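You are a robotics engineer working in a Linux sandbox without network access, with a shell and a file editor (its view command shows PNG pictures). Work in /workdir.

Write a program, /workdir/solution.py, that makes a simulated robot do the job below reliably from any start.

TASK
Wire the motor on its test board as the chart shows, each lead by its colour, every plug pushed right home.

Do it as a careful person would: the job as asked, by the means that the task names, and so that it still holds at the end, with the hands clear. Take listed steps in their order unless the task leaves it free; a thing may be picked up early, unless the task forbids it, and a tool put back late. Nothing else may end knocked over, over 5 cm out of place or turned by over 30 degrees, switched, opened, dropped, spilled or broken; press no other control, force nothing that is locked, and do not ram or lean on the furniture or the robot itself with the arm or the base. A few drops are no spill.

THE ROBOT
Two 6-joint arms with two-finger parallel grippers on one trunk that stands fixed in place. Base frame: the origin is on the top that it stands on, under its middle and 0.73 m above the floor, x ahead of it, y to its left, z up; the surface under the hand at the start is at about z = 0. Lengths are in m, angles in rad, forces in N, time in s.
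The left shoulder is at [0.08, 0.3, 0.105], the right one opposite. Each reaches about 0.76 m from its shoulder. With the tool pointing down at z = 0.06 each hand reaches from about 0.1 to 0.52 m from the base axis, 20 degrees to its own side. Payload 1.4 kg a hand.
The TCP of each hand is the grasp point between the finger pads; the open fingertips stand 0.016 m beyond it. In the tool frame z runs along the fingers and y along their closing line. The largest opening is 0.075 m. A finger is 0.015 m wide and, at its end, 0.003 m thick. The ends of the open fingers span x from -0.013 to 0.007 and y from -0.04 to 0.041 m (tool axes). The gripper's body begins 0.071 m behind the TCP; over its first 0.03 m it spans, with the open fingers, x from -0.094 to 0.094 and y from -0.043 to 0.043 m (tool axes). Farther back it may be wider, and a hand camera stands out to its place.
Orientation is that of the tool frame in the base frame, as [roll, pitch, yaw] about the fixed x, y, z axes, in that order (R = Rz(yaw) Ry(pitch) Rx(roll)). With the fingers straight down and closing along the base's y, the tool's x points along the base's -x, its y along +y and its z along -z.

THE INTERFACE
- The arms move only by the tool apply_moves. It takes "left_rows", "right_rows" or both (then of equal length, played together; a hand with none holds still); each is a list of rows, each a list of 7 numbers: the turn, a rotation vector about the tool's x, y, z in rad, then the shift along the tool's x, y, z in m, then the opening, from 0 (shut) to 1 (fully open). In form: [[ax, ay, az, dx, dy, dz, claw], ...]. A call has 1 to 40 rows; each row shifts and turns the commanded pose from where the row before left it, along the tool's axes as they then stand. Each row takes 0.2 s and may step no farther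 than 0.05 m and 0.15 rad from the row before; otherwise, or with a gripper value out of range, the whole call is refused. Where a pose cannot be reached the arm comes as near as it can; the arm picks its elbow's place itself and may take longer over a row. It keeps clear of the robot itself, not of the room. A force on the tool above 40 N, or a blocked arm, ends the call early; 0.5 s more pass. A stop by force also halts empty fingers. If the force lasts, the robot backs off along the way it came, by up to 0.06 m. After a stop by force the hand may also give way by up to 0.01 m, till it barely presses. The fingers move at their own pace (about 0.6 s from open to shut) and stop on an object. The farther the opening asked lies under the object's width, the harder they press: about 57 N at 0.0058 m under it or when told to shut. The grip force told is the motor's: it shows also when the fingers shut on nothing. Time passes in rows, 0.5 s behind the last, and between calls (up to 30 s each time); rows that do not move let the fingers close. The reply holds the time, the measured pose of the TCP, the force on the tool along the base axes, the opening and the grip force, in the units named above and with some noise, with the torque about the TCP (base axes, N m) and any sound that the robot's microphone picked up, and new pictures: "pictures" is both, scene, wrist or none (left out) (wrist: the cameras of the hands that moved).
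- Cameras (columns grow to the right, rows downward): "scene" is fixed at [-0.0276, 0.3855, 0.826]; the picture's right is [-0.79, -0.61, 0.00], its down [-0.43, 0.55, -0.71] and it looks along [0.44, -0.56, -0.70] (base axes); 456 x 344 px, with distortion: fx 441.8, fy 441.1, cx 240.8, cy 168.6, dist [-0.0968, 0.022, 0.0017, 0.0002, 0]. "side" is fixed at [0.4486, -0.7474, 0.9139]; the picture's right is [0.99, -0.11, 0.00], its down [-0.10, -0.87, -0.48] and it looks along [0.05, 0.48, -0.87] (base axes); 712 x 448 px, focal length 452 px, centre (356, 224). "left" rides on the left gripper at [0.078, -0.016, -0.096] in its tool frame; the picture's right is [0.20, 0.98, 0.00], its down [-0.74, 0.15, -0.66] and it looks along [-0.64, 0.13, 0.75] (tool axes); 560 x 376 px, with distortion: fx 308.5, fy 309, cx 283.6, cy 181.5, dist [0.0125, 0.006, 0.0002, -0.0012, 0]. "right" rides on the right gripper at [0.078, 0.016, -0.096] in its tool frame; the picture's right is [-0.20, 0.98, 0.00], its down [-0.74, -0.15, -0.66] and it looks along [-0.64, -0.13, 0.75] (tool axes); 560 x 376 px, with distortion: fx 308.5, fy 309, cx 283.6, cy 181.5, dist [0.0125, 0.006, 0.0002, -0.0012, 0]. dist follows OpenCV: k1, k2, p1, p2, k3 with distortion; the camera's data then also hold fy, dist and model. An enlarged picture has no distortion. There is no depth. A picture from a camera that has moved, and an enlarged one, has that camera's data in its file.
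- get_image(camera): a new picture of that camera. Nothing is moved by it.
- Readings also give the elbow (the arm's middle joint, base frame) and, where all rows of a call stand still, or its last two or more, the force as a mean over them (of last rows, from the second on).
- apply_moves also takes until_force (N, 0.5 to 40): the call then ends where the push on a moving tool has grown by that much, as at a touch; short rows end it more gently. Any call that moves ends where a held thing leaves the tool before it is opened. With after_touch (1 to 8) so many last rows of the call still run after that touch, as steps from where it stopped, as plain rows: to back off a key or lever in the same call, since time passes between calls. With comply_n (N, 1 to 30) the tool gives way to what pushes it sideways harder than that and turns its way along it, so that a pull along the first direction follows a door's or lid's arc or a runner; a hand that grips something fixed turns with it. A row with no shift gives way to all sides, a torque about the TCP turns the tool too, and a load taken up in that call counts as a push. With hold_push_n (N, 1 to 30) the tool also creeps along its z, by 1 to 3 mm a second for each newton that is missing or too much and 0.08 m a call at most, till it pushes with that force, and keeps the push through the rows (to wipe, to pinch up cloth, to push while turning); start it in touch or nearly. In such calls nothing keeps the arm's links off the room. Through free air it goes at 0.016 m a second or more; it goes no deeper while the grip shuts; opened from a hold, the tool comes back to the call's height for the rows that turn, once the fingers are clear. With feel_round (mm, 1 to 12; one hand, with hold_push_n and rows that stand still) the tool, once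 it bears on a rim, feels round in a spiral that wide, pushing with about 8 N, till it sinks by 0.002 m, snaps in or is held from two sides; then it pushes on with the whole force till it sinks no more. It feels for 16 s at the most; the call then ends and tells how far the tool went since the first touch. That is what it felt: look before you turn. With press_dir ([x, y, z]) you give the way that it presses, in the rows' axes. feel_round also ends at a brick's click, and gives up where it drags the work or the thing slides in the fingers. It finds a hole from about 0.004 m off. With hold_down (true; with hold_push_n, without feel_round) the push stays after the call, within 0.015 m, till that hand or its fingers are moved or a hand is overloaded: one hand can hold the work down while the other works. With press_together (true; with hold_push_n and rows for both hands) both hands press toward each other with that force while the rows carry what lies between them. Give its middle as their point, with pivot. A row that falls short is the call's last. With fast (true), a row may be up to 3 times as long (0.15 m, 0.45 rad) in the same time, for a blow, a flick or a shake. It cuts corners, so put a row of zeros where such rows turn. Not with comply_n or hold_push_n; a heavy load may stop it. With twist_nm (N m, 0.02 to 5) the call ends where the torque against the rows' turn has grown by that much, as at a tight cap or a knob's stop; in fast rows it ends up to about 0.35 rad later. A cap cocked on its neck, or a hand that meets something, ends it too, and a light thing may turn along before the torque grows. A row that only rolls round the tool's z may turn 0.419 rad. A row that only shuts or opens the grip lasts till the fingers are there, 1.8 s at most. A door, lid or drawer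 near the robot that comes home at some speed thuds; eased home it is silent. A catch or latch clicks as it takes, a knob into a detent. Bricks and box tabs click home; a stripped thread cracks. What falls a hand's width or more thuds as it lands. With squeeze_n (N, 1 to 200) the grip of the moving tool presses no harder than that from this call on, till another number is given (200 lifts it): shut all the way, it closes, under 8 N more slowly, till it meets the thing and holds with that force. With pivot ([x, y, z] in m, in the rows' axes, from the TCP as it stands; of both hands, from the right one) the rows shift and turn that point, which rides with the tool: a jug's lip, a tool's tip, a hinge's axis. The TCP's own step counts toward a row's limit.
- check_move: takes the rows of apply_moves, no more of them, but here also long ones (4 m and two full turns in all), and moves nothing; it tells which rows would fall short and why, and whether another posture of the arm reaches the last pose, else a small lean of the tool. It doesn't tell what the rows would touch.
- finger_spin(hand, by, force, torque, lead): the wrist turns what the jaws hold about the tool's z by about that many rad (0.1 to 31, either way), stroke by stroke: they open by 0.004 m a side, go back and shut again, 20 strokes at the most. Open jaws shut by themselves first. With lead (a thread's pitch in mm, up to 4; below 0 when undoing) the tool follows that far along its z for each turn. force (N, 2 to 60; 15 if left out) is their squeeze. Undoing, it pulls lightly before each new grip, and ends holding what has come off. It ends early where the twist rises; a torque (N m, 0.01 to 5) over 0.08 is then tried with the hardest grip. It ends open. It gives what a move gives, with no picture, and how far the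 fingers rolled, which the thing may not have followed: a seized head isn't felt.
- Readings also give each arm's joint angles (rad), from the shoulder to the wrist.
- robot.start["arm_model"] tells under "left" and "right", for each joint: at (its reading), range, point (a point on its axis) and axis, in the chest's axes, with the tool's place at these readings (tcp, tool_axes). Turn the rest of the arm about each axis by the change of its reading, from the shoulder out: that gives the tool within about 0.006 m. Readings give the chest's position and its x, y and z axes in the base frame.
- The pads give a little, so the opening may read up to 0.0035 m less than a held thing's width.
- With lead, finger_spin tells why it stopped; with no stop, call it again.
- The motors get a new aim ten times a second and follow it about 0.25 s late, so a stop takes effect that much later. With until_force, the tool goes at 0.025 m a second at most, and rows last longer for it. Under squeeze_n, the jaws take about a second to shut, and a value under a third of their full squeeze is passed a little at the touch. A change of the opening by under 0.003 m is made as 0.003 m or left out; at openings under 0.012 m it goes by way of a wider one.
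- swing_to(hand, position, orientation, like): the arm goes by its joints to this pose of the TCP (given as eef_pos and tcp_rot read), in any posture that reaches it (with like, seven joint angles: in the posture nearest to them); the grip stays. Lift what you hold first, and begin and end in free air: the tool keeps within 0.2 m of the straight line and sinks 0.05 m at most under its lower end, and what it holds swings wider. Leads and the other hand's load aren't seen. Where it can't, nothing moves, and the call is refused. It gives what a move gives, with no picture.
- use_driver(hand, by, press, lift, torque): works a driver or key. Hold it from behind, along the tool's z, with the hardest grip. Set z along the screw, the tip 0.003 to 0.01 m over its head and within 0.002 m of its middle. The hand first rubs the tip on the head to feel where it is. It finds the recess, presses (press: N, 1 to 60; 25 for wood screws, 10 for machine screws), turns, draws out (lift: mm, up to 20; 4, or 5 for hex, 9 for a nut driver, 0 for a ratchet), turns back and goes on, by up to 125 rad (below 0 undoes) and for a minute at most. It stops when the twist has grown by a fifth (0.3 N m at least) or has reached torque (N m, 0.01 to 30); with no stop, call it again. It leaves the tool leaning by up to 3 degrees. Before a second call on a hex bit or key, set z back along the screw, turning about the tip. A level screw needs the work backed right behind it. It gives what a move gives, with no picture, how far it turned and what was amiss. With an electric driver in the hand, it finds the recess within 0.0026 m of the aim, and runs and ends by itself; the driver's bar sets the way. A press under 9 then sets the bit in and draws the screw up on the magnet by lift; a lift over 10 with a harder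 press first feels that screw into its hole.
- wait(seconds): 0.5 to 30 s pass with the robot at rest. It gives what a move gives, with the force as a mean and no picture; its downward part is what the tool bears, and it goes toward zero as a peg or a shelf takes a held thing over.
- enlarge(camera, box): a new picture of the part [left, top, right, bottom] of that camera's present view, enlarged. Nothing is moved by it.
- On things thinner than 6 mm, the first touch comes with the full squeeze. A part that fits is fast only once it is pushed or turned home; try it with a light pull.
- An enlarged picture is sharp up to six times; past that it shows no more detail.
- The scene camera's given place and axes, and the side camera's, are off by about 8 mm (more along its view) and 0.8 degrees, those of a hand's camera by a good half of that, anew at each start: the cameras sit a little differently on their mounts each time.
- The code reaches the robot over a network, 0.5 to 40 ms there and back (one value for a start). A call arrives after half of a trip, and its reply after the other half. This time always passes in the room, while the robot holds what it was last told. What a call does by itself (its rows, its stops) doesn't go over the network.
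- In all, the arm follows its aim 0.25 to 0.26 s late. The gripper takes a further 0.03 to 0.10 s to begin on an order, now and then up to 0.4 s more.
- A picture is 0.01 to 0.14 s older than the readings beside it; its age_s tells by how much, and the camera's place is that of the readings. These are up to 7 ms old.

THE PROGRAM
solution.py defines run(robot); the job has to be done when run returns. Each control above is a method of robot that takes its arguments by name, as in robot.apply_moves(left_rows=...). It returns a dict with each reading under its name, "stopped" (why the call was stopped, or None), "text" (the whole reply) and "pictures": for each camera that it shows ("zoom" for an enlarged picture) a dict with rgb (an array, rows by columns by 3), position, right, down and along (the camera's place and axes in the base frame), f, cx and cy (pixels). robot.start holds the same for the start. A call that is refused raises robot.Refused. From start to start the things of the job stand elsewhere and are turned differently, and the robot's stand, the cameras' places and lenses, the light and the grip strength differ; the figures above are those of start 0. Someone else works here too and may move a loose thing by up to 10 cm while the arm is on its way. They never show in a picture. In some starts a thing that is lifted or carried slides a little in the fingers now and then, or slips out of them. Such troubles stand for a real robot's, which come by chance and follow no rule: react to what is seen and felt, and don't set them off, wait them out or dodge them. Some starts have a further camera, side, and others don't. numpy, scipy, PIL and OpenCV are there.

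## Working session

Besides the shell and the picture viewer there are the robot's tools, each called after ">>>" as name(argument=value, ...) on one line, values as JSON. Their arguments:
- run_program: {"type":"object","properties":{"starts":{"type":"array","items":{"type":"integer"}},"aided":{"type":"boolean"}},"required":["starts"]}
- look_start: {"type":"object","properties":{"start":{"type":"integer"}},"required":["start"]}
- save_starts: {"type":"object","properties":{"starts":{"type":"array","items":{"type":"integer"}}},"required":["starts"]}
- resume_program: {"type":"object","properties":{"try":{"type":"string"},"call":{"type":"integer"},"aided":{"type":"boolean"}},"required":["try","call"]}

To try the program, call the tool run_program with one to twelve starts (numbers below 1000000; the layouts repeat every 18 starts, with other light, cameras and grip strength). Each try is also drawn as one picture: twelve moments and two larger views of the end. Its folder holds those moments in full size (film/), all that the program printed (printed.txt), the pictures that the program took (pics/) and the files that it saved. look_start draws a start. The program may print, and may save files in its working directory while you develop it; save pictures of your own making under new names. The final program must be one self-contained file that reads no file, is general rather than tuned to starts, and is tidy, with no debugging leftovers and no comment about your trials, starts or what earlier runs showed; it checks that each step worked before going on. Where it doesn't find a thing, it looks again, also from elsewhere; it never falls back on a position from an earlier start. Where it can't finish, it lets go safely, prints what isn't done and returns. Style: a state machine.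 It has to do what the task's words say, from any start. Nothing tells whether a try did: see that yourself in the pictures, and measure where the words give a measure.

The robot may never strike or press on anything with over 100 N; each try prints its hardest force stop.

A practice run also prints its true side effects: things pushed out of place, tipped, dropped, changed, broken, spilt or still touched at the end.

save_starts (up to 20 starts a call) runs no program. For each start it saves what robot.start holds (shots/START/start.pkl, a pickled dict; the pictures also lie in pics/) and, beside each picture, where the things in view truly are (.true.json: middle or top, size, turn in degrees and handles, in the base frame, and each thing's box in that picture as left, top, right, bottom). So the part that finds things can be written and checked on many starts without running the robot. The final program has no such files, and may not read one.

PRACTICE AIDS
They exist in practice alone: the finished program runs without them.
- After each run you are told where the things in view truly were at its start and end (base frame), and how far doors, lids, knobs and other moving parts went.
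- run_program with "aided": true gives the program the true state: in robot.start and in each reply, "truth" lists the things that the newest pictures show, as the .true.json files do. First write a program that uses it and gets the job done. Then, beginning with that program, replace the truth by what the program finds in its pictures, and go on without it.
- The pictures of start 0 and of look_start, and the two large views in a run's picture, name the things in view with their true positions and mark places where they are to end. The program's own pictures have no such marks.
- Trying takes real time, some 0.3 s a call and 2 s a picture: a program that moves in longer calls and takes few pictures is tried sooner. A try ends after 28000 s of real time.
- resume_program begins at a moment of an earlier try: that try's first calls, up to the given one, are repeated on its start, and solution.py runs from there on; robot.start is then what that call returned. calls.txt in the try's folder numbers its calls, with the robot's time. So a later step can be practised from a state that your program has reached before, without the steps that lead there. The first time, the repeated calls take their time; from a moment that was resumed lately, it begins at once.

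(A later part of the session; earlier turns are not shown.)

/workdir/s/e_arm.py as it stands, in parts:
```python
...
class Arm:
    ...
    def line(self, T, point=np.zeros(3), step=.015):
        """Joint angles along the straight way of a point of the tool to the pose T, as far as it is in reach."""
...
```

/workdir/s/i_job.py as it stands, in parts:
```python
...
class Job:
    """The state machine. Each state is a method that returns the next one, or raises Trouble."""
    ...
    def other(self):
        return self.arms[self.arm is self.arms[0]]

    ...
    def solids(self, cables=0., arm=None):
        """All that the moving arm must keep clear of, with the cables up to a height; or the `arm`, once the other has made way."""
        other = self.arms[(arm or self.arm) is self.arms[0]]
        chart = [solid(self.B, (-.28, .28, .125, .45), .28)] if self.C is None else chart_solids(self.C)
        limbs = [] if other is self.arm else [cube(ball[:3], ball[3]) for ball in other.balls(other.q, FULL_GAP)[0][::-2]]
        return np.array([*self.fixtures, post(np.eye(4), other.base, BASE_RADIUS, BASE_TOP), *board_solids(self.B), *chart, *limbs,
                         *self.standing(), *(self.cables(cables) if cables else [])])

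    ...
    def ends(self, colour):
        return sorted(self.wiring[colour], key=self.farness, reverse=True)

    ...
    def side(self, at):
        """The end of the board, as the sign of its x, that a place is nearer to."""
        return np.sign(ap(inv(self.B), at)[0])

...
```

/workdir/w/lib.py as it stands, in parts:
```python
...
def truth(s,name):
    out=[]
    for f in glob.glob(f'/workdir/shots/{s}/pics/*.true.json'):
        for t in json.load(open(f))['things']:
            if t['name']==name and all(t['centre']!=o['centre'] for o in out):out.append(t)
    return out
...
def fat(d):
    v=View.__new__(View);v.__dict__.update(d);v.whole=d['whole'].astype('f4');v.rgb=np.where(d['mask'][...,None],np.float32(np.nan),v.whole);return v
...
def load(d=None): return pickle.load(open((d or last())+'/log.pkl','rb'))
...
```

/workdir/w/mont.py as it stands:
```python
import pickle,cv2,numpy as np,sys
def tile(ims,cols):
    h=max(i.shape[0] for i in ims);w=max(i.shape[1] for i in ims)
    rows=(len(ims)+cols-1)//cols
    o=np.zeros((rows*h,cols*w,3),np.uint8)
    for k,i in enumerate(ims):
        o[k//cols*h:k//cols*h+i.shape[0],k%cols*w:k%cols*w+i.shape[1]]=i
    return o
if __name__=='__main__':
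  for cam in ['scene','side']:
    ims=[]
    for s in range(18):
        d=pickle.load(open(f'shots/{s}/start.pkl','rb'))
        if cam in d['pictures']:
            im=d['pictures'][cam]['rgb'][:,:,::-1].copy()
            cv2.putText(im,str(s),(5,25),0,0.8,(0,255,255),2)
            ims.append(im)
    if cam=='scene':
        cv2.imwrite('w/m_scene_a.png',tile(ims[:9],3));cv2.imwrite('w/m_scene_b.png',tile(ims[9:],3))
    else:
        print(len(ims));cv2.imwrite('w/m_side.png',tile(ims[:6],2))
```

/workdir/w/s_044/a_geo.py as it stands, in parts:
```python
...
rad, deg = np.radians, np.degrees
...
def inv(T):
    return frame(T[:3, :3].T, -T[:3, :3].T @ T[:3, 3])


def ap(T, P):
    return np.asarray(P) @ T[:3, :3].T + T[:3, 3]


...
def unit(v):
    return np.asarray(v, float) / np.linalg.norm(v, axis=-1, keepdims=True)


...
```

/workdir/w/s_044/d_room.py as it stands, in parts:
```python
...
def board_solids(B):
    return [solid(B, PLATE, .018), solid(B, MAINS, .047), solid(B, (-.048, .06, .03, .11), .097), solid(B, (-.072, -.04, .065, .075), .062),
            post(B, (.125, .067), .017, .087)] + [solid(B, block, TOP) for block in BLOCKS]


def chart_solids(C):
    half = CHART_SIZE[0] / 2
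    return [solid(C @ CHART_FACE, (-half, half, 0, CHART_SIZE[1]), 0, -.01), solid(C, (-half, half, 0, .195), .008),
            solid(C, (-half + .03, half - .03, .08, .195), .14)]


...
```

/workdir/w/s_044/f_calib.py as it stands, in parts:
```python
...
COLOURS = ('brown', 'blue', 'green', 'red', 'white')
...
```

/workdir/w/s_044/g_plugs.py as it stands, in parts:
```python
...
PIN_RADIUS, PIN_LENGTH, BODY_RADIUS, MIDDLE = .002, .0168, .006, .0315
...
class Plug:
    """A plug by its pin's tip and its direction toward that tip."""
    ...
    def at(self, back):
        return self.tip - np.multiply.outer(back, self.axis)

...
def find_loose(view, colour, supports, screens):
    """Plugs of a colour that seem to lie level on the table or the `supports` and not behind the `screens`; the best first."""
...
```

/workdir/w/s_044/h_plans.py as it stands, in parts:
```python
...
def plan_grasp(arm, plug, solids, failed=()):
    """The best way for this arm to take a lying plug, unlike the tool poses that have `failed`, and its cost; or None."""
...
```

```bash
cd /workdir; sed -n 60,218p s/g_plugs.py; python3 -c "
import json,glob
t=json.load(open(glob.glob('shots/0/pics/*side.true.json')[0]))
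for x in t['things']:print({k:v for k,v in x.items() if k!='box'})
" | cut -c1-260; ls shots
```

```text
def match_plugs(view, maps, guesses, pattern):
    """How well the colours of a picture bear out each of many plugs, given in the camera's axes."""
    tips, axes = np.reshape(guesses.tip, (-1, 3)), np.reshape(guesses.axis, (-1, 3))
    return sum(weight * np.nan_to_num(view.sample(view.project(plug_points(tips, axes, marks)), maps[int(gold)])).mean(1)
               for gold, marks, weight in pattern)


def find_loose(view, colour, supports, screens):
    """Plugs of a colour that seem to lie level on the table or the `supports` and not behind the `screens`; the best first."""
    maps, eye = colour_maps(view.rgb, colour, .7), view.T[:3, 3]
    depth = cv2.distanceTransform((maps[0] > .5).astype(np.uint8), cv2.DIST_L2, 5)
    rows, columns = np.nonzero((depth >= 2.5) & (depth > ndi.maximum_filter(depth, 5) - .7))
    if not len(rows):
        return []
    rays = view.rays(np.c_[columns, rows])
    girth = depth[rows, columns] / view.f[0] * eye[2] / np.maximum(-rays[:, 2], 1e-3) * (rays @ view.T[:3, 2]) ** 1.5 / BODY_RADIUS
    rays = rays[(girth > .55) & (girth < 2.5) & (rays[:, 2] < -.2)]
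    rays = rays[::1 + len(rays) // 500]
    hits = cast(eye, rays, np.r_[supports, screens])
    middles = (hits + rays * BODY_RADIUS / rays[:, 2:])[(distances(screens, hits) > .002) & (np.linalg.norm(hits - eye, axis=1) < .7)]
    if not len(middles):
        return []

    def match(middles, yaws):
        middles, yaws = np.repeat(middles, len(yaws), 0), np.tile(yaws, len(middles))
        axes = np.c_[np.cos(yaws), np.sin(yaws), 0 * yaws]
        guesses = Plug(middles + MIDDLE * axes, axes)
        guesses.score = match_plugs(view, maps, guesses.moved(inv(view.T)), LOOSE_PATTERN)
        return guesses

    rough, plugs = match(middles, rad(np.arange(0, 360, 10))), []
    free = rough.score > .7
    while free.any() and len(plugs) < 5:
        i = np.argmax(rough.score * free)
        middle = rough.at(MIDDLE)[i]
        near = grid(-.006, .0061, -.002, .0021, .001, 0).reshape(-1, 3) @ rotv(UP * bearing(rough.axis[i])).T
        fine = match(middle + near, bearing(rough.axis[i]) + rad(np.arange(-8, 9, 2)))
        best = fine.score > fine.score.max() - .02
        plugs.append(Plug(fine.tip[best].mean(0), fine.axis[best].mean(0), fine.score.max()))
        free &= np.linalg.norm(np.cross(rough.at(MIDDLE) - middle, rough.axis[i]), axis=1) + \
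            np.maximum(np.abs((rough.at(MIDDLE) - middle) @ rough.axis[i]) - .025, 0) > .008
    return sorted(plugs, key=lambda plug: -plug.score)


def trace_plug(view, images, plug, marks, reach):
    """Near each mark the edge that the images share: its pixel, its normal and how distinct it is."""
    uv, beside = (view.project(plug_points(plug.tip, plug.axis, m)) for m in marks)
    normal = unit(beside - uv) @ [[0, 1], [-1, 0]]
    offsets = np.arange(-reach - 2, reach + 2, .5)
    slopes = [np.nan_to_num(np.linalg.norm(np.gradient(view.sample(uv[:, None] + normal[:, None] * offsets[:, None], image), axis=1), axis=2))
              for image in images]
    slope = np.sum(slopes, 0)
    shared = np.sqrt(np.minimum(slopes, .3)).mean(0) * (1 - .4 * (offsets / reach) ** 2) * (slope == ndi.maximum_filter1d(slope, 5, axis=1))
    near = shared[:, 3:-3].argmax(1)[:, None] + np.arange(7)
    mass = np.take_along_axis(slope, near, 1) ** 3 + 1e-12
    return uv + normal * ((mass * offsets[near]).sum(1) / mass.sum(1))[:, None], normal, ramp(shared.max(1), .15, .35)


def slide_plug(view, images, plug, marks):
    """The plug moved along its axis to where the images show the most of its edges."""
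    tips = plug.at(np.arange(-.006, .006, .0002))
    uv, beside = (view.project(plug_points(tips, plug.axis + 0 * tips, m)) for m in marks)
    step = 1.5 * unit(beside - uv) @ [[0, 1], [-1, 0]]
    slopes = [np.linalg.norm(view.sample(uv + step, image) - view.sample(uv - step, image), axis=2) for image in images]
    return Plug(tips[np.sqrt(np.minimum(np.nan_to_num(slopes), 1.5)).mean((0, 2)).argmax()], plug.axis)


def fit_plug(view, images, plug, marks, penalty, worth=None):
    """Fit a plug, in the camera's axes, to the edges of the images. Its score is the share of the marks that agree."""
    for k, reach in enumerate(view.f[0] / np.linalg.norm(plug.tip) * np.array([.003, .002, .0013, .0008, .0005])):
        if k == 1:
            plug = slide_plug(view, images, plug, marks)
        found, normal, weight = trace_plug(view, images, plug, marks, reach)

        def misses(x):
            guess = Plug(plug.tip + x[:3], plug.axis + x[3:])
            off = ((view.project(plug_points(guess.tip, guess.axis, marks[0])) - found) * normal).sum(1) / (.13 * reach)
            return np.r_[weight * np.sign(off) * np.sqrt(np.log1p(off ** 2)), penalty(guess), x[3:] @ plug.axis / .01]

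        fit = least_squares(misses, np.zeros(6), x_scale=[.001] * 3 + [.02] * 3, method='lm', ftol=1e-3)
        plug = Plug(plug.tip + fit.x[:3], plug.axis + fit.x[3:])
    off = ((view.project(plug_points(plug.tip, plug.axis, marks[0])) - found) * normal).sum(1)
    plug.score = np.average(weight / (1 + (off / .6) ** 2), weights=worth) - .01 * np.sum(np.square(penalty(plug)))
    return plug


def edge_image(view):
    return np.sqrt(cv2.GaussianBlur(view.whole, (0, 0), .7) + 4)


def fit_loose(view, rough):
    """A loose plug's full pose from its outline in an enlarged picture."""
    def penalty(plug):
        plug = plug.moved(view.T)
        off = np.array([(plug.at(MIDDLE) - rough.at(MIDDLE))[2] / .003, plug.axis[2] / .06])
        return np.r_[1.5 * np.sign(off) * np.sqrt(np.log1p(off ** 2)), np.cross(plug.axis, rough.axis)[2] / .2]

    image, middle, fits = np.sqrt(cv2.GaussianBlur(view.rgb, (0, 0), .7) + 4), rough.at(MIDDLE), []
    ray = unit(middle - view.T[:3, 3])
    for pitch, nearer in ((0, 0), (0, .012), (.3, .006), (-.3, .006)):
        axis = unit(rough.axis + pitch * UP)
        start = Plug(middle - nearer * ray + MIDDLE * axis, axis)
        fits.append(fit_plug(view, [image], start.moved(inv(view.T)), plug_edges(), penalty).moved(view.T))
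    return max(fits, key=lambda plug: plug.score)


def fit_standing(view, colour, home):
    """How far a plug stands out of its socket, where it would be `home`, and how well the picture bears that out."""
    home, marks = home.moved(inv(view.T)), plug_edges()
    image = np.sqrt(cv2.GaussianBlur(view.rgb, (0, 0), .7) + 4)

    def penalty(plug):
        return np.r_[np.cross(plug.tip - home.tip, home.axis) / .0003, np.cross(plug.axis, home.axis) / .008]

    plug = max((fit_plug(view, [image], Plug(home.at(out), home.axis), marks[:, marks[0, :, 0] > PIN_LENGTH - 1e-4], penalty)
                for out in (0, .004, .01)), key=lambda plug: plug.score)
    tint = match_plugs(view, colour_maps(view.rgb, colour, 2), plug, LOOSE_PATTERN[:1])[0]
    return (home.tip - plug.tip) @ home.axis, plug.score * ramp(tint, .2, .5)


GRIP_POINT = np.array([-.003, 0, .01])


def grip_angle(plug):
    """How far a held plug is turned from the fingers' line toward the camera."""
    return np.arctan2(plug.axis[0], plug.axis[2])


def find_held(views, mount, colour, expected, turns):
    """The plug between the fingers, in the tool's axes, from views of one and the same part of the camera's picture.

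    It is looked for as `expected`, and turned from that by each of the `turns`."""
    view, images = views[0], [edge_image(view) for view in views]
    maps = np.mean([colour_maps(view.whole, colour, 2) for view in views], 0)
    ahead, y, off = np.reshape(np.meshgrid(np.arange(.024, .05, .001), np.linspace(-.002, .002, 7), np.linspace(-.004, .004, 3)), (3, -1, 1))

    def penalty(plug):
        plug = plug.moved(mount)
        return [plug.at(.035)[1] / .0015, plug.axis[1] / .025, (np.cross(plug.tip - GRIP_POINT, plug.axis)[1] - .002) / .004,
                (grip_angle(plug) - grip_angle(expected)) / rad(20)]

    starts = [expected.moved(inv(mount))]
    for angle in grip_angle(expected) + np.array(turns):
        axis = np.array([np.sin(angle), 0, np.cos(angle)])
        guesses = Plug(GRIP_POINT + ahead * axis + y * [0, 1, 0] + off * np.cross([0, 1, 0], axis), axis + 0 * y).moved(inv(mount))
        starts.append(Plug(guesses.tip[match_plugs(view, maps, guesses, HELD_PATTERN).argmax()], guesses.axis[0]))
    fits, marks = [], plug_edges()
    back, across, _, outline = marks[0].T
    worth = np.select([back < .001, outline > 0, back < .035], [3, 2, 1], .2)
    fingertips = view.project(ap(inv(mount), (FINGERTIP + [0, .005, 0]) * [(1, -1, 1), (1, 1, 1)]))
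    for plug in starts:
        uv = view.project(plug_points(plug.tip, plug.axis, marks[0]))
        free = (np.abs(across) < .0058) | (uv[:, 1] < np.interp(uv[:, 0], *fingertips.T) - 3)
        plug = fit_plug(view, images, plug, marks[:, free], penalty, worth[free])
        plug.score = .7 * plug.score + .3 * match_plugs(view, maps, plug, HELD_PATTERN)[0]
        fits.append(plug.moved(mount))
    DBG[:] = fits  #D
    return max(fits, key=lambda plug: plug.score)
DBG = []  #D
{'name': 'brown lead', 'centre': [0.694, -0.322, 0.002], 'corners': [[0.616, -0.277, 0.006], [0.74, -0.382, 0.002], [0.761, -0.36, 0.002], [0.64, -0.25, 0.006]], 'top_z': 0.006}
{'name': 'brown plug', 'centre': [0.597, -0.26, 0.006], 'size': [0.012, 0.012, 0.055], 'yaw': 55.0, 'tilt': 90, 'foot_top_z': [0.0, 0.012]}
{'name': 'brown plug', 'centre': [0.621, -0.233, 0.006], 'size': [0.012, 0.012, 0.055], 'yaw': 50.0, 'tilt': 90, 'foot_top_z': [0.0, 0.012]}
{'name': 'blue lead', 'centre': [0.467, -0.482, 0.002], 'corners': [[0.38, -0.461, 0.006], [0.529, -0.527, 0.002], [0.541, -0.501, 0.002], [0.395, -0.429, 0.006]], 'top_z': 0.006}
{'name': 'blue plug', 'centre': [0.357, -0.451, 0.006], 'size': [0.012, 0.012, 0.055], 'yaw': 67.0, 'tilt': 90, 'foot_top_z': [0.0, 0.012]}
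{'name': 'blue plug', 'centre': [0.372, -0.418, 0.006], 'size': [0.012, 0.012, 0.055], 'yaw': 67.0, 'tilt': 90, 'foot_top_z': [0.0, 0.012]}
{'name': 'green lead', 'centre': [0.72, -0.214, 0.002], 'corners': [[0.737, -0.288, 0.002], [0.765, -0.277, 0.002], [0.701, -0.127, 0.006], [0.668, -0.141, 0.006]], 'top_z': 0.006}
{'name': 'green plug', 'centre': [0.657, -0.118, 0.006], 'size': [0.012, 0.012, 0.055], 'yaw': 30.0, 'tilt': 90, 'foot_top_z': [0.0, 0.012]}
{'name': 'green plug', 'centre': [0.69, -0.103, 0.006], 'size': [0.012, 0.012, 0.055], 'yaw': 26.0, 'tilt': 90, 'foot_top_z': [0.0, 0.012]}
{'name': 'red lead', 'centre': [0.623, -0.364, 0.002], 'corners': [[0.548, -0.315, 0.006], [0.665, -0.424, 0.002], [0.686, -0.407, 0.002], [0.574, -0.29, 0.006]], 'top_z': 0.006}
{'name': 'red plug', 'centre': [0.53, -0.297, 0.006], 'size': [0.012, 0.012, 0.055], 'yaw': 117.0, 'tilt': 90, 'foot_top_z': [0.0, 0.012]}
{'name': 'red plug', 'centre': [0.555, -0.272, 0.006], 'size': [0.012, 0.012, 0.055], 'yaw': -141.0, 'tilt': 90, 'foot_top_z': [0.0, 0.012]}
{'name': 'white lead', 'centre': [0.555, -0.437, 0.002], 'corners': [[0.586, -0.506, 0.002], [0.611, -0.49, 0.002], [0.52, -0.355, 0.006], [0.49, -0.375, 0.006]], 'top_z': 0.006}
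{'name': 'white plug', 'centre': [0.476, -0.354, 0.006], 'size': [0.012, 0.012, 0.055], 'yaw': 41.0, 'tilt': 90, 'foot_top_z': [0.0, 0.012]}
{'name': 'white plug', 'centre': [0.505, -0.334, 0.006], 'size': [0.012, 0.012, 0.055], 'yaw': 37.0, 'tilt': 90, 'foot_top_z': [0.0, 0.012]}
{'name': 'motor test board', 'centre': [0.353, -0.159, 0.048], 'size': [0.33, 0.23, 0.096], 'yaw': -47.0, 'tilt': 0, 'foot_top_z': [0.0, 0.096]}
0
1
10
11
12
13
14
15
16
17
2
3
4
5
6
7
8
9
```

```bash
cd /workdir/w; cat > t33.py <<'E'
exec(open('lib.py').read())
L=pickle.load(open('layouts.pkl','rb'))
class R: pass
def P(*a):pass
def plugs_of(s,c):
    out=[]
    for ld in truth(s,c+' lead')[:1]:
        co=np.array(ld['corners']);ends=co[co[:,2]>.004]
        for p in truth(s,c+' plug'):
            m=np.array(p['centre']);e=ends[np.linalg.norm(ends-m,axis=1).argmin()] if len(ends) else np.array(ld['centre'])
            a=unit((m-e)*[1,1,0]);out.append(Plug(m+.0275*a,a))
    return out
def job(s):
    r=R();r.start=pickle.load(open(f'../shots/{s}/start.pkl','rb'))
    j=Job(r);j.B,j.C=L[s];j.arm=j.worker=min(j.arms,key=lambda a:np.linalg.norm(a.base-j.B[:3,3]));j.colour='green'
    o=j.other();o.read=np.array([np.sign(o.base[1])*.6,-.55,.35,1,0,0]);return j
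if __name__=='__main__':
  for s in map(int,sys.argv[1:]):
    j=job(s);line=[]
    for c in COLOURS:
        ps=plugs_of(s,c);opts=[]
        for arm in (j.worker,j.other()):
            for p in ps:
                if np.linalg.norm(p.tip-arm.base)>.75:continue
                g,k=plan_grasp(arm,p,j.solids(arm=arm))
                if g:opts.append((k+110*(arm is not j.worker),arm,p,g))
            if any(o[0]<130 for o in opts):break
        if not opts:line.append(f'{c}:NONE({len(ps)})');continue
        k,arm,p,g=min(opts,key=lambda o:o[0])
        if k>50:line.append(f"{c}({len(ps)}) {arm.hand[0]} d{np.linalg.norm(p.at(.038)-arm.base):.2f} w{g.way} {deg([g.skew,g.roll,g.tilt]).round().astype(int)} c{k:.0f};")
    print(s,j.worker.hand[0],*line,flush=True)
E
(python3 t33.py 0 1 2 3 4 5 6 7 8 > o1.txt &  python3 t33.py 9 10 11 12 13 14 15 16 17 > o2.txt; wait); cat o1.txt o2.txt
```

```text
0 r green(2) r d0.63 w1 [  0 -35  -5] c122;
1 l green(2) l d0.59 w1 [  0 -15  25] c58;
2 l brown(2) l d0.60 w1 [  0 -10  35] c58; green(2) l d0.60 w1 [ 12 -15  30] c76;
3 r green(2) r d0.58 w1 [ 12 -10  25] c65;
4 l green(2) l d0.57 w1 [  0 -10  25] c51;
5 r green(2) r d0.57 w1 [ 12 -10  25] c65;
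6 r
7 r green(2) r d0.62 w1 [ 12 -15  35] c121;
8 l brown(2) l d0.63 w1 [  0 -15  35] c66; green(2) r d0.51 w1 [12  0 -5] c124;
9 l green(2) r d0.50 w1 [ 12   0 -15] c131; red(2) l d0.59 w1 [ 0 -5 35] c50;
10 l green(2) r d0.45 w1 [ 0  0 -5] c110;
11 l green(2) l d0.61 w1 [ 12 -10  35] c72;
12 l green(2) r d0.53 w1 [ 12   0 -25] c138;
13 l green(2) l d0.63 w1 [  0 -15  35] c66;
14 l green(2) l d0.60 w1 [  0 -35   0] c126;
15 l brown(2) r d0.39 w1 [ 0  0 -5] c110; green(2) r d0.54 w1 [  0 -15  -5] c132;
16 l brown(2) l d0.63 w1 [  0 -30  15] c129; green(2) r d0.50 w1 [ 0  0 -5] c110; red(2) l d0.63 w1 [  0 -15  35] c66;
17 l green(2) l d0.59 w1 [ 12 -10  30] c69;
```

```bash
cd /workdir; grep -h "why" runs/044_start18/log.txt | cut -c1-210 | sed 's/[0-9.]\+/N/g' | sort | uniq -c | sort -rn | head; grep -h -A1 "why" runs/044_start18/log.txt | head -12; python3 w/f.py 044_start18 seek 6 0.52 8 24
```

```text
     10   why every row is in reach
      3   why right hand would fall short: row N, N, N, N, N, N, N, N, N, N, N, N, N, N, N, N, N, N, N, N, N, N, N, N, N, N, N, N, N, N (row N: the arm would meet the robot's body; short by N
      3   why right hand would fall short: row N, N, N, N (row N: the arm would meet the robot's body; short by N m and N rad; another posture of the arm reaches the last pose)
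      3   why right hand would fall short: row N, N, N (row N: the arm would meet the robot's body; short by N m and N rad; another posture of the arm reaches the last pose)
      1   why right hand would fall short: row N, N, N, N, N, N, N, N, N, N, N, N, N, N, N, N, N, N, N, N, N, N, N, N, N, N, N, N, N, N, N, N, N, N, N, N, N, N, N (row N: the arm would
      1   why right hand would fall short: row N, N, N, N, N, N, N, N, N, N, N, N, N, N, N, N, N, N, N, N, N, N, N, N, N, N, N, N, N, N, N, N (row N: the arm would meet the robot's body; shor
      1   why right hand would fall short: row N, N, N, N, N, N, N, N, N, N, N, N, N, N, N, N, N, N, N, N, N, N, N, N, N, N, N, N, N, N (row N: the arm would meet the robot's body; short by 
      1   why right hand would fall short: row N, N, N, N, N, N, N, N, N, N, N, N, N, N, N, N, N, N, N, N, N, N, N, N, N, N, N, N, N (row N: the arm would meet the robot's body; short by N
      1   why right hand would fall short: row N, N, N, N, N, N, N, N, N, N, N, N, N, N, N, N, N, N, N, N, N, N, N, N, N, N, N (row N: the arm would meet the robot's body; short by N m and 
      1   why right hand would fall short: row N, N, N, N, N, N, N, N, N, N, N, N, N, N, N, N, N, N, N, N, N, N, N, N, N, N (row N: the arm would meet the robot's body; short by N m and N
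  why right hand would fall short: row 34, 35, 36, 37 (row 34: the arm would meet the robot's body; short by 0.004 m and 0.035 rad; no clear posture reaches the last pose from here; it does with the tool tu
  ASTRAY 718
--
  why right hand would fall short: row 1, 2, 3, 4, 5, 6, 7, 8, 9, 10, 11, 12, 13, 14, 15, 16, 17, 18, 19, 20, 21, 22, 23, 24, 25, 26, 27, 28, 29, 30, 32, 33, 34, 35, 36, 37, 38, 39, 40 (row 1: the arm would
  why right hand would fall short: row 1, 2, 3 (row 1: the arm would meet the robot's body; short by 0.034 m and 0.035 rad; no clear posture reaches the last pose from here)
  ASTRAY 726
--
  why right hand would fall short: row 1, 2, 3, 4, 5, 6, 9, 10, 11, 12, 13, 14, 15, 16, 17, 18, 19, 20, 21, 22, 29, 30, 31, 32, 33, 34, 37, 38, 39, 40 (row 1: the arm would meet the robot's body; short by 0
  why every row is in reach
  ASTRAY 735
  why right hand would fall short: row 1, 2, 3, 4, 5, 6, 9, 10, 11, 12, 13, 14, 15, 16, 17, 18, 19, 20, 21, 22, 23, 24, 25, 26 (row 1: the arm would meet the robot's body; short by 0.008 m and 0.017 rad; an
  ASTRAY 740
/workdir/runs/044_start18 221
```

View /workdir/w/a.png

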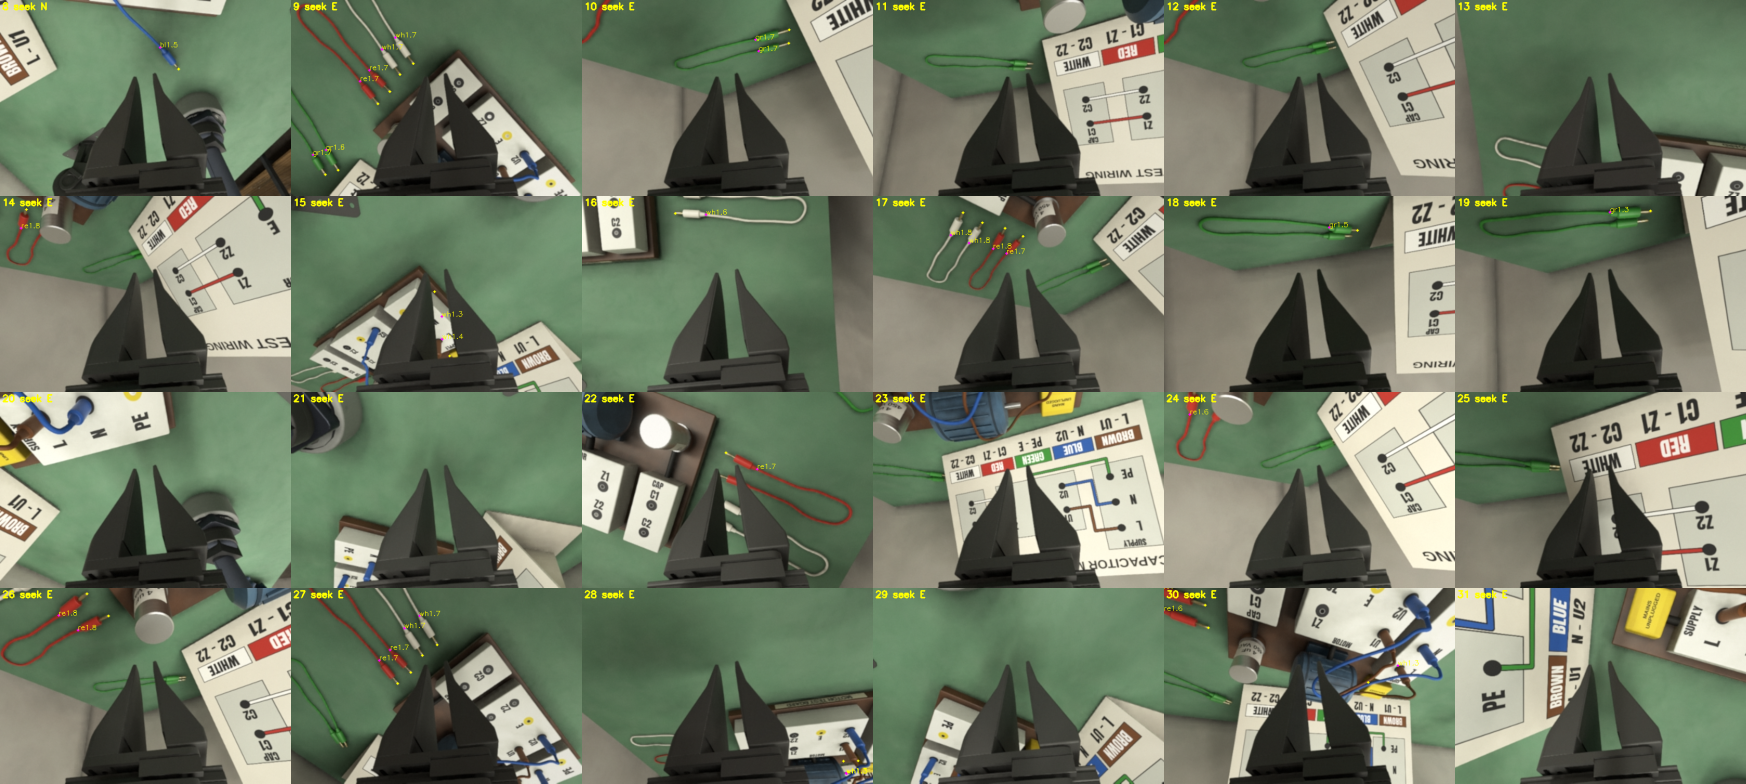

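```bash
cd /workdir/w; cat > t34.py <<'E'
exec(open('lib.py').read())
import re
for d in sorted(glob.glob('/workdir/runs/04[0-4]*')):
    try:C,A=pickle.load(open(d+'/calls.pkl','rb'))
    except:continue
    L=open(d+'/log.txt').read().split('\n');why='';st=''
    for l in L:
        if ' call ' in l:st=l.split()[0]
        if l.startswith('  why') and 'fall' in l:why=why or l
        if l.startswith('  ASTRAY'):
            n=int(l.split()[1]);c=[c for c in C if c[0]<=n][-1];h='left' if 'left_rows' in c[2] else 'right'
            m=re.search(r'\((row.*)',why)
            print(d[14:],st,n,h[0],np.array(c[4][h+'_joint angles']).round(2),np.array(c[4][h+'_eef_pos']).round(2),m and m.group(1)[:60]);why=''
E
python3 t34.py | cut -c1-190
```

```text
040_start1 pick 1930 l [-0.92 -0.43  0.    2.61  1.04  1.49  1.74] [0.19 0.37 0.02] None
040_start14 hover 2294 l [-0.94 -0.01  0.    2.48  1.33  1.53  1.22] [0.13 0.32 0.04] None
040_start14 hover 2306 l [-0.81 -0.04  0.    2.45  1.39  1.55  0.98] [0.12 0.31 0.05] None
040_start2 pick 1192 l [1.41 0.65 0.   1.37 0.95 1.36 0.44] [ 0.07 -0.13  0.02] None
042_start1 release 2336 l [-0.64 -0.32  0.    2.39  1.47  1.13 -0.89] [0.14 0.31 0.08] row 26: the arm would meet the robot's body; short by 0.002 
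042_start1 inspect 2356 l [-0.33 -0.39  0.    2.34  1.47  1.26 -0.58] [0.14 0.3  0.09] row 4: the arm would meet the robot's body; short by 0.006 m
042_start11 press 1221 l [ 0.41 -0.66  0.    2.38  1.34  1.9   1.09] [0.17 0.27 0.09] row 1: the arm would meet the robot's body; short by 0.004 m
042_start11 press 1225 l [ 0.41 -0.66  0.    2.38  1.34  1.9   1.08] [0.17 0.27 0.09] row 5: the arm would meet the robot's body; short by 0.007 m
042_start11 press 1229 l [ 0.42 -0.66  0.    2.38  1.34  1.9   1.09] [0.17 0.27 0.09] row 5: the arm would meet the robot's body; short by 0.008 m
042_start11 press 1233 l [ 0.42 -0.65  0.    2.38  1.34  1.9   1.09] [0.17 0.27 0.09] row 5: the arm would meet the robot's body; short by 0.007 m
042_start11 press 1237 l [ 0.42 -0.65  0.    2.38  1.34  1.9   1.09] [0.16 0.27 0.09] row 4: the arm would meet the robot's body; short by 0.004 m
042_start11 press 1241 l [ 0.41 -0.65  0.    2.38  1.34  1.9   1.09] [0.17 0.27 0.09] row 5: the arm would meet the robot's body; short by 0.008 m
043_start10 seek 1511 l [ 2.09 -0.01  0.    2.23  1.35  1.77 -0.57] [0.05 0.17 0.07] row 5: the arm would meet the robot's body; short by 0.024 m
043_start10 seek 1739 l [ 1.93 -0.22  0.    1.15  1.11  1.28  0.83] [-0.12  0.04  0.43] row 2: the arm would meet the robot's body; short by 0.022 m
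043_start17 press 602 l [-0.24 -0.61  0.    2.49  1.16  1.   -1.22] [0.2  0.28 0.07] row 1: the arm would meet the robot's body; short by 0.005 m
043_start17 press 606 l [-0.23 -0.61  0.    2.49  1.15  1.   -1.22] [0.2  0.28 0.07] row 8: the arm would meet the robot's body; short by 0.006 m
043_start17 pick 1317 l [ 1.37 -0.24  0.    2.4   1.04  1.86  0.26] [0.12 0.17 0.04] row 3: the arm would meet the robot's body; short by 0.006 m
043_start17 pick 1321 l [ 1.37 -0.24  0.    2.4   1.03  1.86  0.26] [0.12 0.17 0.04] row 2: the arm would meet the robot's body; short by 0.006 m
043_start17 pick 1325 l [ 1.37 -0.24  0.    2.4   1.03  1.86  0.26] [0.12 0.17 0.04] row 2: the arm would meet the robot's body; short by 0.005 m
043_start17 pick 1329 l [ 1.37 -0.24  0.    2.4   1.03  1.86  0.26] [0.12 0.17 0.04] row 2: the arm would meet the robot's body; short by 0.005 m
043_start17 pick 1333 l [ 1.37 -0.24  0.    2.4   1.03  1.86  0.26] [0.12 0.17 0.04] row 2: the arm would meet the robot's body; short by 0.005 m
043_start17 pick 1337 l [ 1.37 -0.24  0.    2.4   1.03  1.86  0.26] [0.12 0.17 0.04] row 2: the arm would meet the robot's body; short by 0.005 m
043_start17 pick 1341 l [ 1.37 -0.24  0.    2.4   1.03  1.86  0.26] [0.12 0.17 0.04] row 2: the arm would meet the robot's body; short by 0.005 m
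043_start17 pick 1345 l [ 1.37 -0.24  0.    2.4   1.03  1.86  0.26] [0.12 0.17 0.04] row 2: the arm would meet the robot's body; short by 0.005 m
043_start17 pick 1349 l [ 1.37 -0.24  0.    2.4   1.03  1.86  0.25] [0.12 0.17 0.04] row 2: the arm would meet the robot's body; short by 0.006 m
043_start17 seek 1822 l [ 2.26 -0.12  0.    1.92  1.35  2.17  1.54] [-0.05  0.08  0.13] row 24: the arm would meet the robot's body; short by 0.011 
043_start17 seek 1827 l [ 2.26 -0.11  0.    1.9   1.35  2.16  1.48] [-0.05  0.08  0.14] row 2: the arm would meet the robot's body; short by 0.002 m
043_start17 pick 2117 l [1.42 0.6  0.   1.39 1.43 1.44 1.77] [ 0.05 -0.07  0.05] row 2: the arm would meet the robot's body; short by 0.014 m
043_start17 approach 2251 l [ 1.23 -0.68  0.    2.4   1.11  2.    0.35] [0.16 0.19 0.1 ] row 5: the arm would meet the robot's body; short by 0.03 m 
043_start17 press 2365 l [ 0.25 -0.59  0.    2.39  1.31  1.73  0.84] [0.16 0.27 0.08] row 1: the arm would meet the robot's body; short by 0.003 m
043_start17 press 2369 l [ 0.25 -0.59  0.    2.39  1.31  1.73  0.84] [0.16 0.27 0.08] row 3: the arm would meet the robot's body; short by 0.003 m
043_start17 press 2373 l [ 0.24 -0.57  0.    2.4   1.3   1.72  0.84] [0.16 0.27 0.08] row 5: the arm would meet the robot's body; short by 0.006 m
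044_start18 seek 718 r [ 2.2  -0.08  0.    1.75  1.23  1.55  1.49] [-0.16 -0.08  0.17] row 34: the arm would meet the robot's body; short by 0.004 
044_start18 approach 726 r [ 2.2  -0.08  0.    1.74  1.24  1.55  1.49] [-0.16 -0.08  0.17] row 1: the arm would
044_start18 seek 735 r [ 2.2  -0.08  0.    1.74  1.24  1.55  1.49] [-0.16 -0.08  0.17] row 1: the arm would meet the robot's body; short by 0
044_start18 seek 740 r [ 2.2  -0.08  0.    1.74  1.24  1.55  1.49] [-0.16 -0.08  0.17] row 1: the arm would meet the robot's body; short by 0.008 m
044_start18 seek 748 r [ 2.2  -0.09  0.    1.88  1.12  1.55  1.5 ] [-0.16 -0.08  0.14] row 1: the arm would meet the robot's body; short by 0
044_start18 seek 753 r [ 2.19 -0.13  0.    1.86  1.14  1.54  1.48] [-0.15 -0.09  0.15] row 2: the arm would meet the robot's body; short by 
044_start18 seek 761 r [ 2.19 -0.13  0.    1.86  1.15  1.53  1.48] [-0.15 -0.09  0.16] row 2: the arm would meet the robot's body; short by 0.03 m 
044_start18 seek 766 r [ 2.19 -0.13  0.    1.85  1.16  1.53  1.48] [-0.15 -0.09  0.16] row 2: the arm would meet the robot's body; short by 0.032 m
044_start18 seek 771 r [ 2.19 -0.13  0.    1.85  1.16  1.53  1.48] [-0.15 -0.09  0.16] row 2: the arm would meet the robot's body; short by 0.032 m
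044_start18 seek 779 r [ 2.19 -0.13  0.    1.84  1.17  1.53  1.48] [-0.15 -0.09  0.16] row 2: the arm would meet the robot's body; short by 0.03
044_start18 seek 787 r [ 2.19 -0.14  0.    1.97  1.06  1.53  1.48] [-0.15 -0.09  0.13] row 1: the arm would meet the robot's body; short by 0
044_start18 seek 792 r [ 2.18 -0.18  0.    1.96  1.08  1.52  1.46] [-0.15 -0.09  0.14] row 2: the arm would meet the robot's body; short by 0.022 m
044_start18 seek 800 r [ 2.18 -0.18  0.    1.96  1.08  1.52  1.46] [-0.15 -0.09  0.14] row 2: the arm would meet the robot's body; short by 0.031 m
044_start18 seek 808 r [ 2.18 -0.18  0.    1.95  1.09  1.52  1.46] [-0.15 -0.09  0.15] row 2: the arm would meet the robot's body; short by 0.031 m
044_start18 seek 814 r [ 2.18 -0.18  0.    1.95  1.09  1.52  1.46] [-0.15 -0.09  0.15] row 2: the arm would meet the robot's body; short by 0.031 m
044_start18 seek 822 r [ 2.24 -0.28  0.    1.99  1.13  1.52  1.5 ] [-0.15 -0.12  0.16] row 2: the arm would meet the robot's body; short by 0.031 m
044_start18 seek 883 r [ 2.11 -0.19  0.    1.61  1.41  1.62  0.38] [-0.07 -0.1   0.22] row 30: the arm would meet the robot's body; short by 0.024 
044_start18 press 1473 r [ 0.4  -0.54  0.    2.57  0.37  2.01  0.39] [ 0.32 -0.25  0.08] row 1: the arm would meet the robot's body; short by 0.007 m
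044_start18 press 1477 r [ 0.4  -0.54  0.    2.57  0.36  2.01  0.39] [ 0.32 -0.25  0.08] row 12: the arm would meet the robot's body; short by 0.009 
044_start18 press 1481 r [ 0.4  -0.55  0.    2.57  0.36  2.01  0.38] [ 0.32 -0.25  0.08] row 11: the arm would meet the robot's body; short by 0.006 
044_start18 press 1485 r [ 0.4  -0.55  0.    2.58  0.36  2.01  0.38] [ 0.32 -0.25  0.08] row 11: the arm would meet the robot's body; short by 0.004 
044_start18 press 1812 r [ 0.34 -0.49  0.    2.49  0.47  1.89  0.37] [ 0.32 -0.25  0.08] row 2: the arm would meet the robot's body; short by 0.006 m
044_start18 press 1816 r [ 0.34 -0.49  0.    2.5   0.46  1.89  0.38] [ 0.32 -0.25  0.08] row 17: the arm would meet the robot's body; short by 0.008 
044_start18 seek 2136 r [ 2.12 -0.27  0.    1.9   1.23  1.64  0.08] [-0.05 -0.11  0.16] row 39: the arm would meet the robot's body; short by 0.004 
044_start18 seek 2232 r [ 2.34 -0.49  0.    1.87  0.95  2.02 -1.36] [-0.05 -0.03  0.3 ] row 23: the arm would meet the robot's body; short by 0.007 
044_start18 seek 2280 r [ 2.09 -0.24  0.    1.75  1.35  1.44  0.29] [-0.08 -0.12  0.2 ] row 23: the arm would meet the robot's body; short by 0.008 
044_start18 seek 2476 r [ 2.18 -0.12  0.    1.78  1.36  1.56  1.42] [-0.13 -0.11  0.17] row 11: the arm would meet the robot's body; short by 0.004 
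044_start18 seek 2481 r [ 2.18 -0.12  0.    1.78  1.36  1.56  1.43] [-0.13 -0.11  0.17] row 2: the arm would meet the robot's body; short by 0.034 m
044_start18 seek 2486 r [ 2.18 -0.12  0.    1.78  1.36  1.56  1.43] [-0.13 -0.11  0.17] row 1: the arm would meet the robot's body; short by 0.004 m
044_start18 seek 2491 r [ 2.18 -0.12  0.    1.78  1.36  1.56  1.43] [-0.13 -0.11  0.17] row 1: the arm would meet the robot's body; short by 0.004 m
044_start18 seek 2499 r [ 2.18 -0.13  0.    1.78  1.36  1.56  1.43] [-0.13 -0.11  0.17] row 1: the arm would meet the robot's body; short by 0.004 m
044_start18 seek 2504 r [ 2.18 -0.13  0.    1.78  1.36  1.56  1.43] [-0.13 -0.11  0.17] row 1: the arm would meet the robot's body; short by 0.003 m
044_start18 seek 2509 r [ 2.18 -0.13  0.    1.78  1.36  1.56  1.43] [-0.13 -0.11  0.17] row 1: the arm would meet the robot's body; short by 0.005 m
044_start18 seek 2518 r [ 2.18 -0.22  0.    1.95  1.3   1.53  1.48] [-0.11 -0.14  0.14] row 1: the arm would meet the robot's body; shor
044_start18 seek 2526 r [ 2.12 -0.26  0.    1.7   1.25  1.52  1.32] [-0.13 -0.09  0.23] row 5: the arm would meet the robot's body; short by 0.02 m 
044_start24 press 952 r [-0.51 -0.57  0.    2.44  1.3   0.98 -1.5 ] [ 0.19 -0.31  0.08] row 1: the arm would meet the robot's body; short by 0.003 m
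044_start28 pick 1634 l [ 1.39  0.89  0.    0.93  1.12  1.46 -0.65] [ 0.16 -0.18  0.02] row 4: the arm would meet the robot's body; short by 0.004 m
044_start35 press 280 l [ 0.62 -0.6   0.    2.56  0.93  2.35  1.07] [0.24 0.28 0.07] row 2: the arm would meet the robot's body; short by 0.005 m
```

```bash
cd /workdir; python3 w/f.py 044_start16 seek 6 0.52 0 18; cp w/a.png w/b.png; python3 w/f.py 044_start20 seek 6 0.52 0 18
```

```text
/workdir/runs/044_start16 70
/workdir/runs/044_start20 37
```

View /workdir/w/b.png

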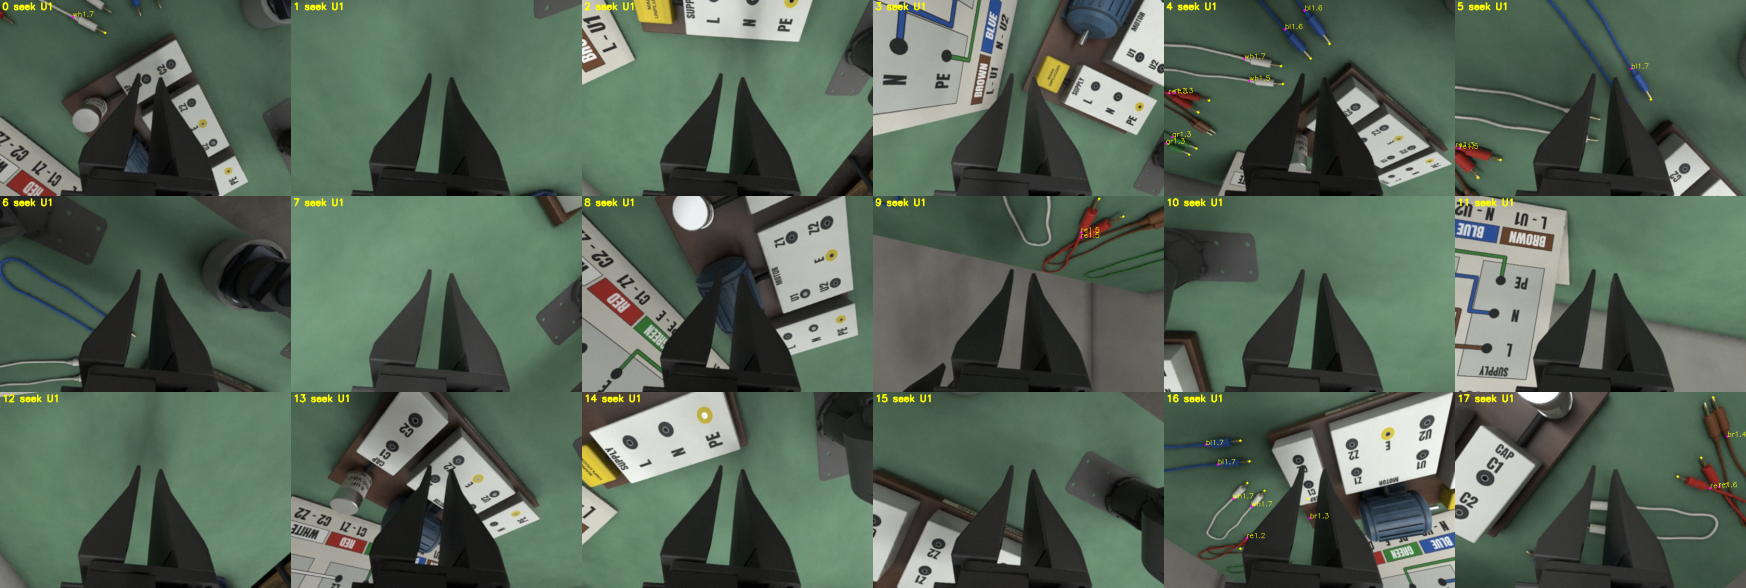

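View /workdir/w/a.png

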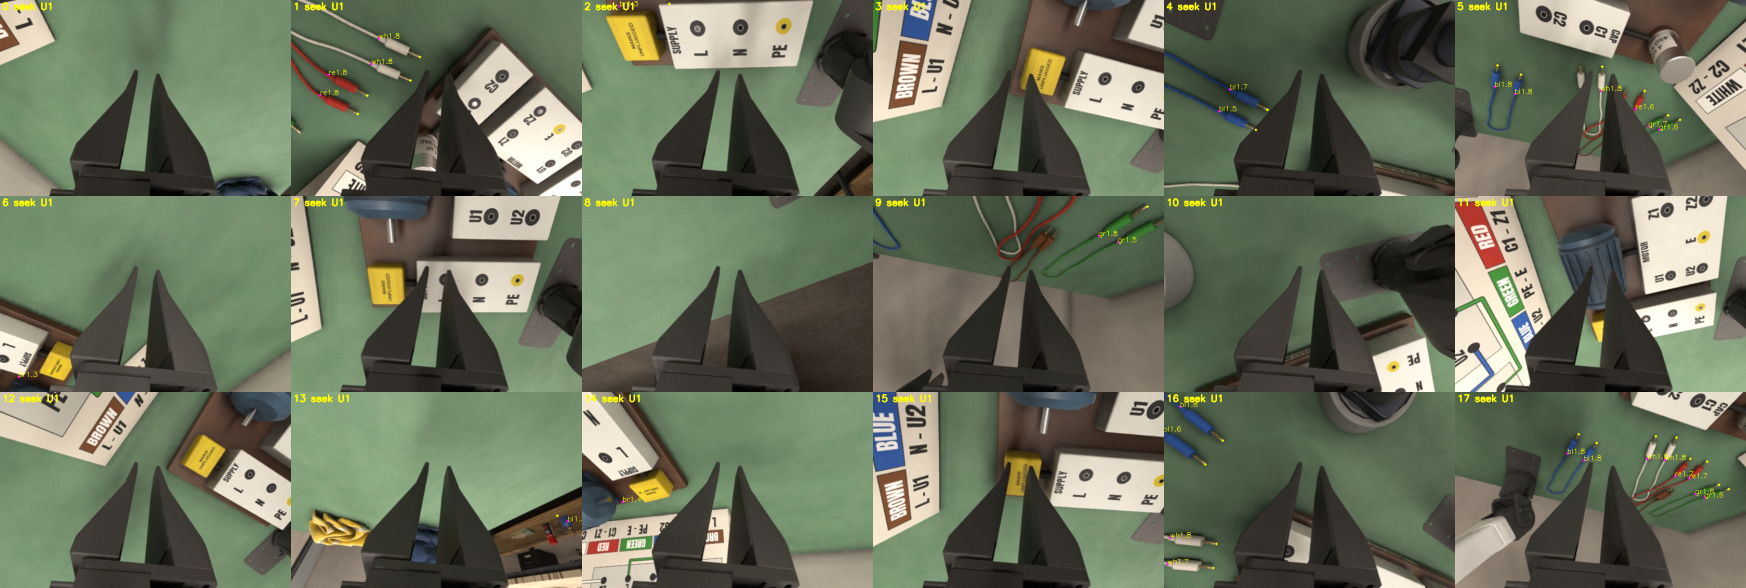

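```bash
cd /workdir/w; grep -n "def likeness" -B12 -A22 ../s/b_view.py | head -60; cat > t35.py <<'E'
exec(open('lib.py').read())
for run,col,idx in (('044_start16','brown',range(0,19)),('044_start20','brown',range(0,20)),('044_start18','green',range(9,32))):
    R=[r for r in load('/workdir/runs/'+run) if r['tag']=='seek'];out=[]
    for i in idx:
        r=R[i];v=fat(r['v']);ps=find_loose(v,col,np.array(board_solids(r['B'])),np.array(chart_solids(r['C'])[:1]))
        if ps:out.append(f'{i}:'+' '.join(f'{ap(inv(r["B"]),p.at(MIDDLE))[:2].round(2)}{p.score:.2f}' for p in ps[:2]))
    print(run,*out,sep='\n  ')
E
python3 t35.py
```

```text
49-
50-
51-def grid(x0, x1, y0, y1, step, z):
52-    X, Y = np.meshgrid(np.arange(x0, x1, step), np.arange(y0, y1, step))
53-    return np.stack([X, Y, np.full_like(X, z)], -1)
54-
55-
56-# hue and its width in degrees, and the range over which the colour's strength comes to count
57-TINTS = dict(red=(-3, 14, .35, .6), brown=(-38, 16, .12, .24), blue=(128, 16, .3, .5), green=(-138, 16, .52, .76),
58-             gold=(-70, 22, .08, .18), yellow=(-85, 18, .6, 1.), wood=(-25, 22, .2, .35))
59-
60-
61:def likeness(rgb, colour):
62-    """How much each pixel looks like a colour, from 0 to 1."""
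63-    rgb = np.nan_to_num(rgb)
64-    c, bright = np.log(rgb + 4), rgb.max(-1)
65-    a, b = c[..., 0] - c[..., 1] - .02, c[..., 2] - c[..., 1] + .06
66-    strength = np.hypot(a, b)
67-    if colour == 'white':
68-        return ramp(strength, .2, .1) * ramp(bright, 55, 85)
69-    hue, width, faint, full = TINTS[colour]
70-    like = ramp(np.abs(wrap(np.arctan2(b, a) - rad(hue))), rad(1.7 * width), rad(width)) * ramp(strength, faint, full)
71-    if colour == 'brown':
72-        like *= ramp(strength, 1.1, .9)
73-    if colour == 'gold':
74-        like *= ramp(bright, 45, 90)
75-    return like.astype(np.float32)
044_start16
  3:[-0.07 -0.1 ]0.82
  4:[0.29 0.18]1.13
  5:[ 0.17 -0.09]0.79
  7:[-0.16 -0.11]1.02 [-0.17 -0.1 ]0.94
  9:[0.3  0.17]1.05
  10:[-0.17 -0.02]1.09 [-0.17 -0.11]1.04
  13:[0.16 0.02]0.81 [0.16 0.09]0.79
  14:[-0.15  0.09]1.19 [-0.08  0.07]1.02
  15:[ 0.14 -0.12]1.11 [0.09 0.02]0.91
  16:[0.15 0.04]1.27 [ 0.14 -0.12]1.14
  17:[0.3  0.19]1.43 [ 0.16 -0.1 ]0.96
044_start20
  1:[ 0.16 -0.06]1.14 [ 0.16 -0.1 ]1.04
  2:[-0.09  0.07]1.28 [-0.16  0.07]1.07
  3:[-0.15  0.11]1.01 [-0.08  0.05]0.93
  4:[ 0.05 -0.12]1.19 [-0.06 -0.11]1.13
  5:[0.15 0.05]1.06 [0.1  0.06]0.97
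  6:[-0.06  0.05]1.25 [-0.14  0.05]1.19
  7:[-0.07 -0.1 ]0.87 [-0.05  0.08]0.87
  9:[0.36 0.09]1.12
  10:[-0.11 -0.11]1.18 [-0.15 -0.11]1.10
  11:[-0.08  0.01]0.94 [0.09 0.1 ]0.79
  12:[-0.15  0.06]1.13 [-0.16 -0.09]1.10
  13:[-0.44 -0.34]0.90 [-0.62 -0.35]0.82
  14:[-0.06  0.1 ]1.36 [-0.06  0.1 ]1.19
  15:[-0.08  0.1 ]1.00 [-0.08  0.09]0.94
  16:[-0.07 -0.11]1.07 [-0.   -0.11]0.96
  17:[0.36 0.09]1.14 [0.15 0.07]1.06
  18:[-0.17 -0.05]1.08 [-0.17 -0.1 ]0.92
044_start18
  9:[0.19 0.28]1.68 [0.18 0.25]1.64
  10:[0.18 0.25]1.71 [0.19 0.29]1.66
  11:[0.19 0.28]0.93
  12:[0.19 0.27]1.01
  14:[0.19 0.26]1.12 [0.2  0.28]0.93
  17:[0.19 0.27]1.04
  18:[0.19 0.26]1.45 [0.2  0.28]0.76
  19:[0.19 0.26]1.28 [0.19 0.28]1.08
  23:[0.19 0.28]0.83
  24:[0.19 0.28]0.82
  25:[0.19 0.28]1.18
  26:[0.18 0.27]0.93
  27:[0.19 0.28]1.07 [0.2  0.28]0.79
  30:[0.19 0.28]1.19 [0.21 0.28]0.80
```

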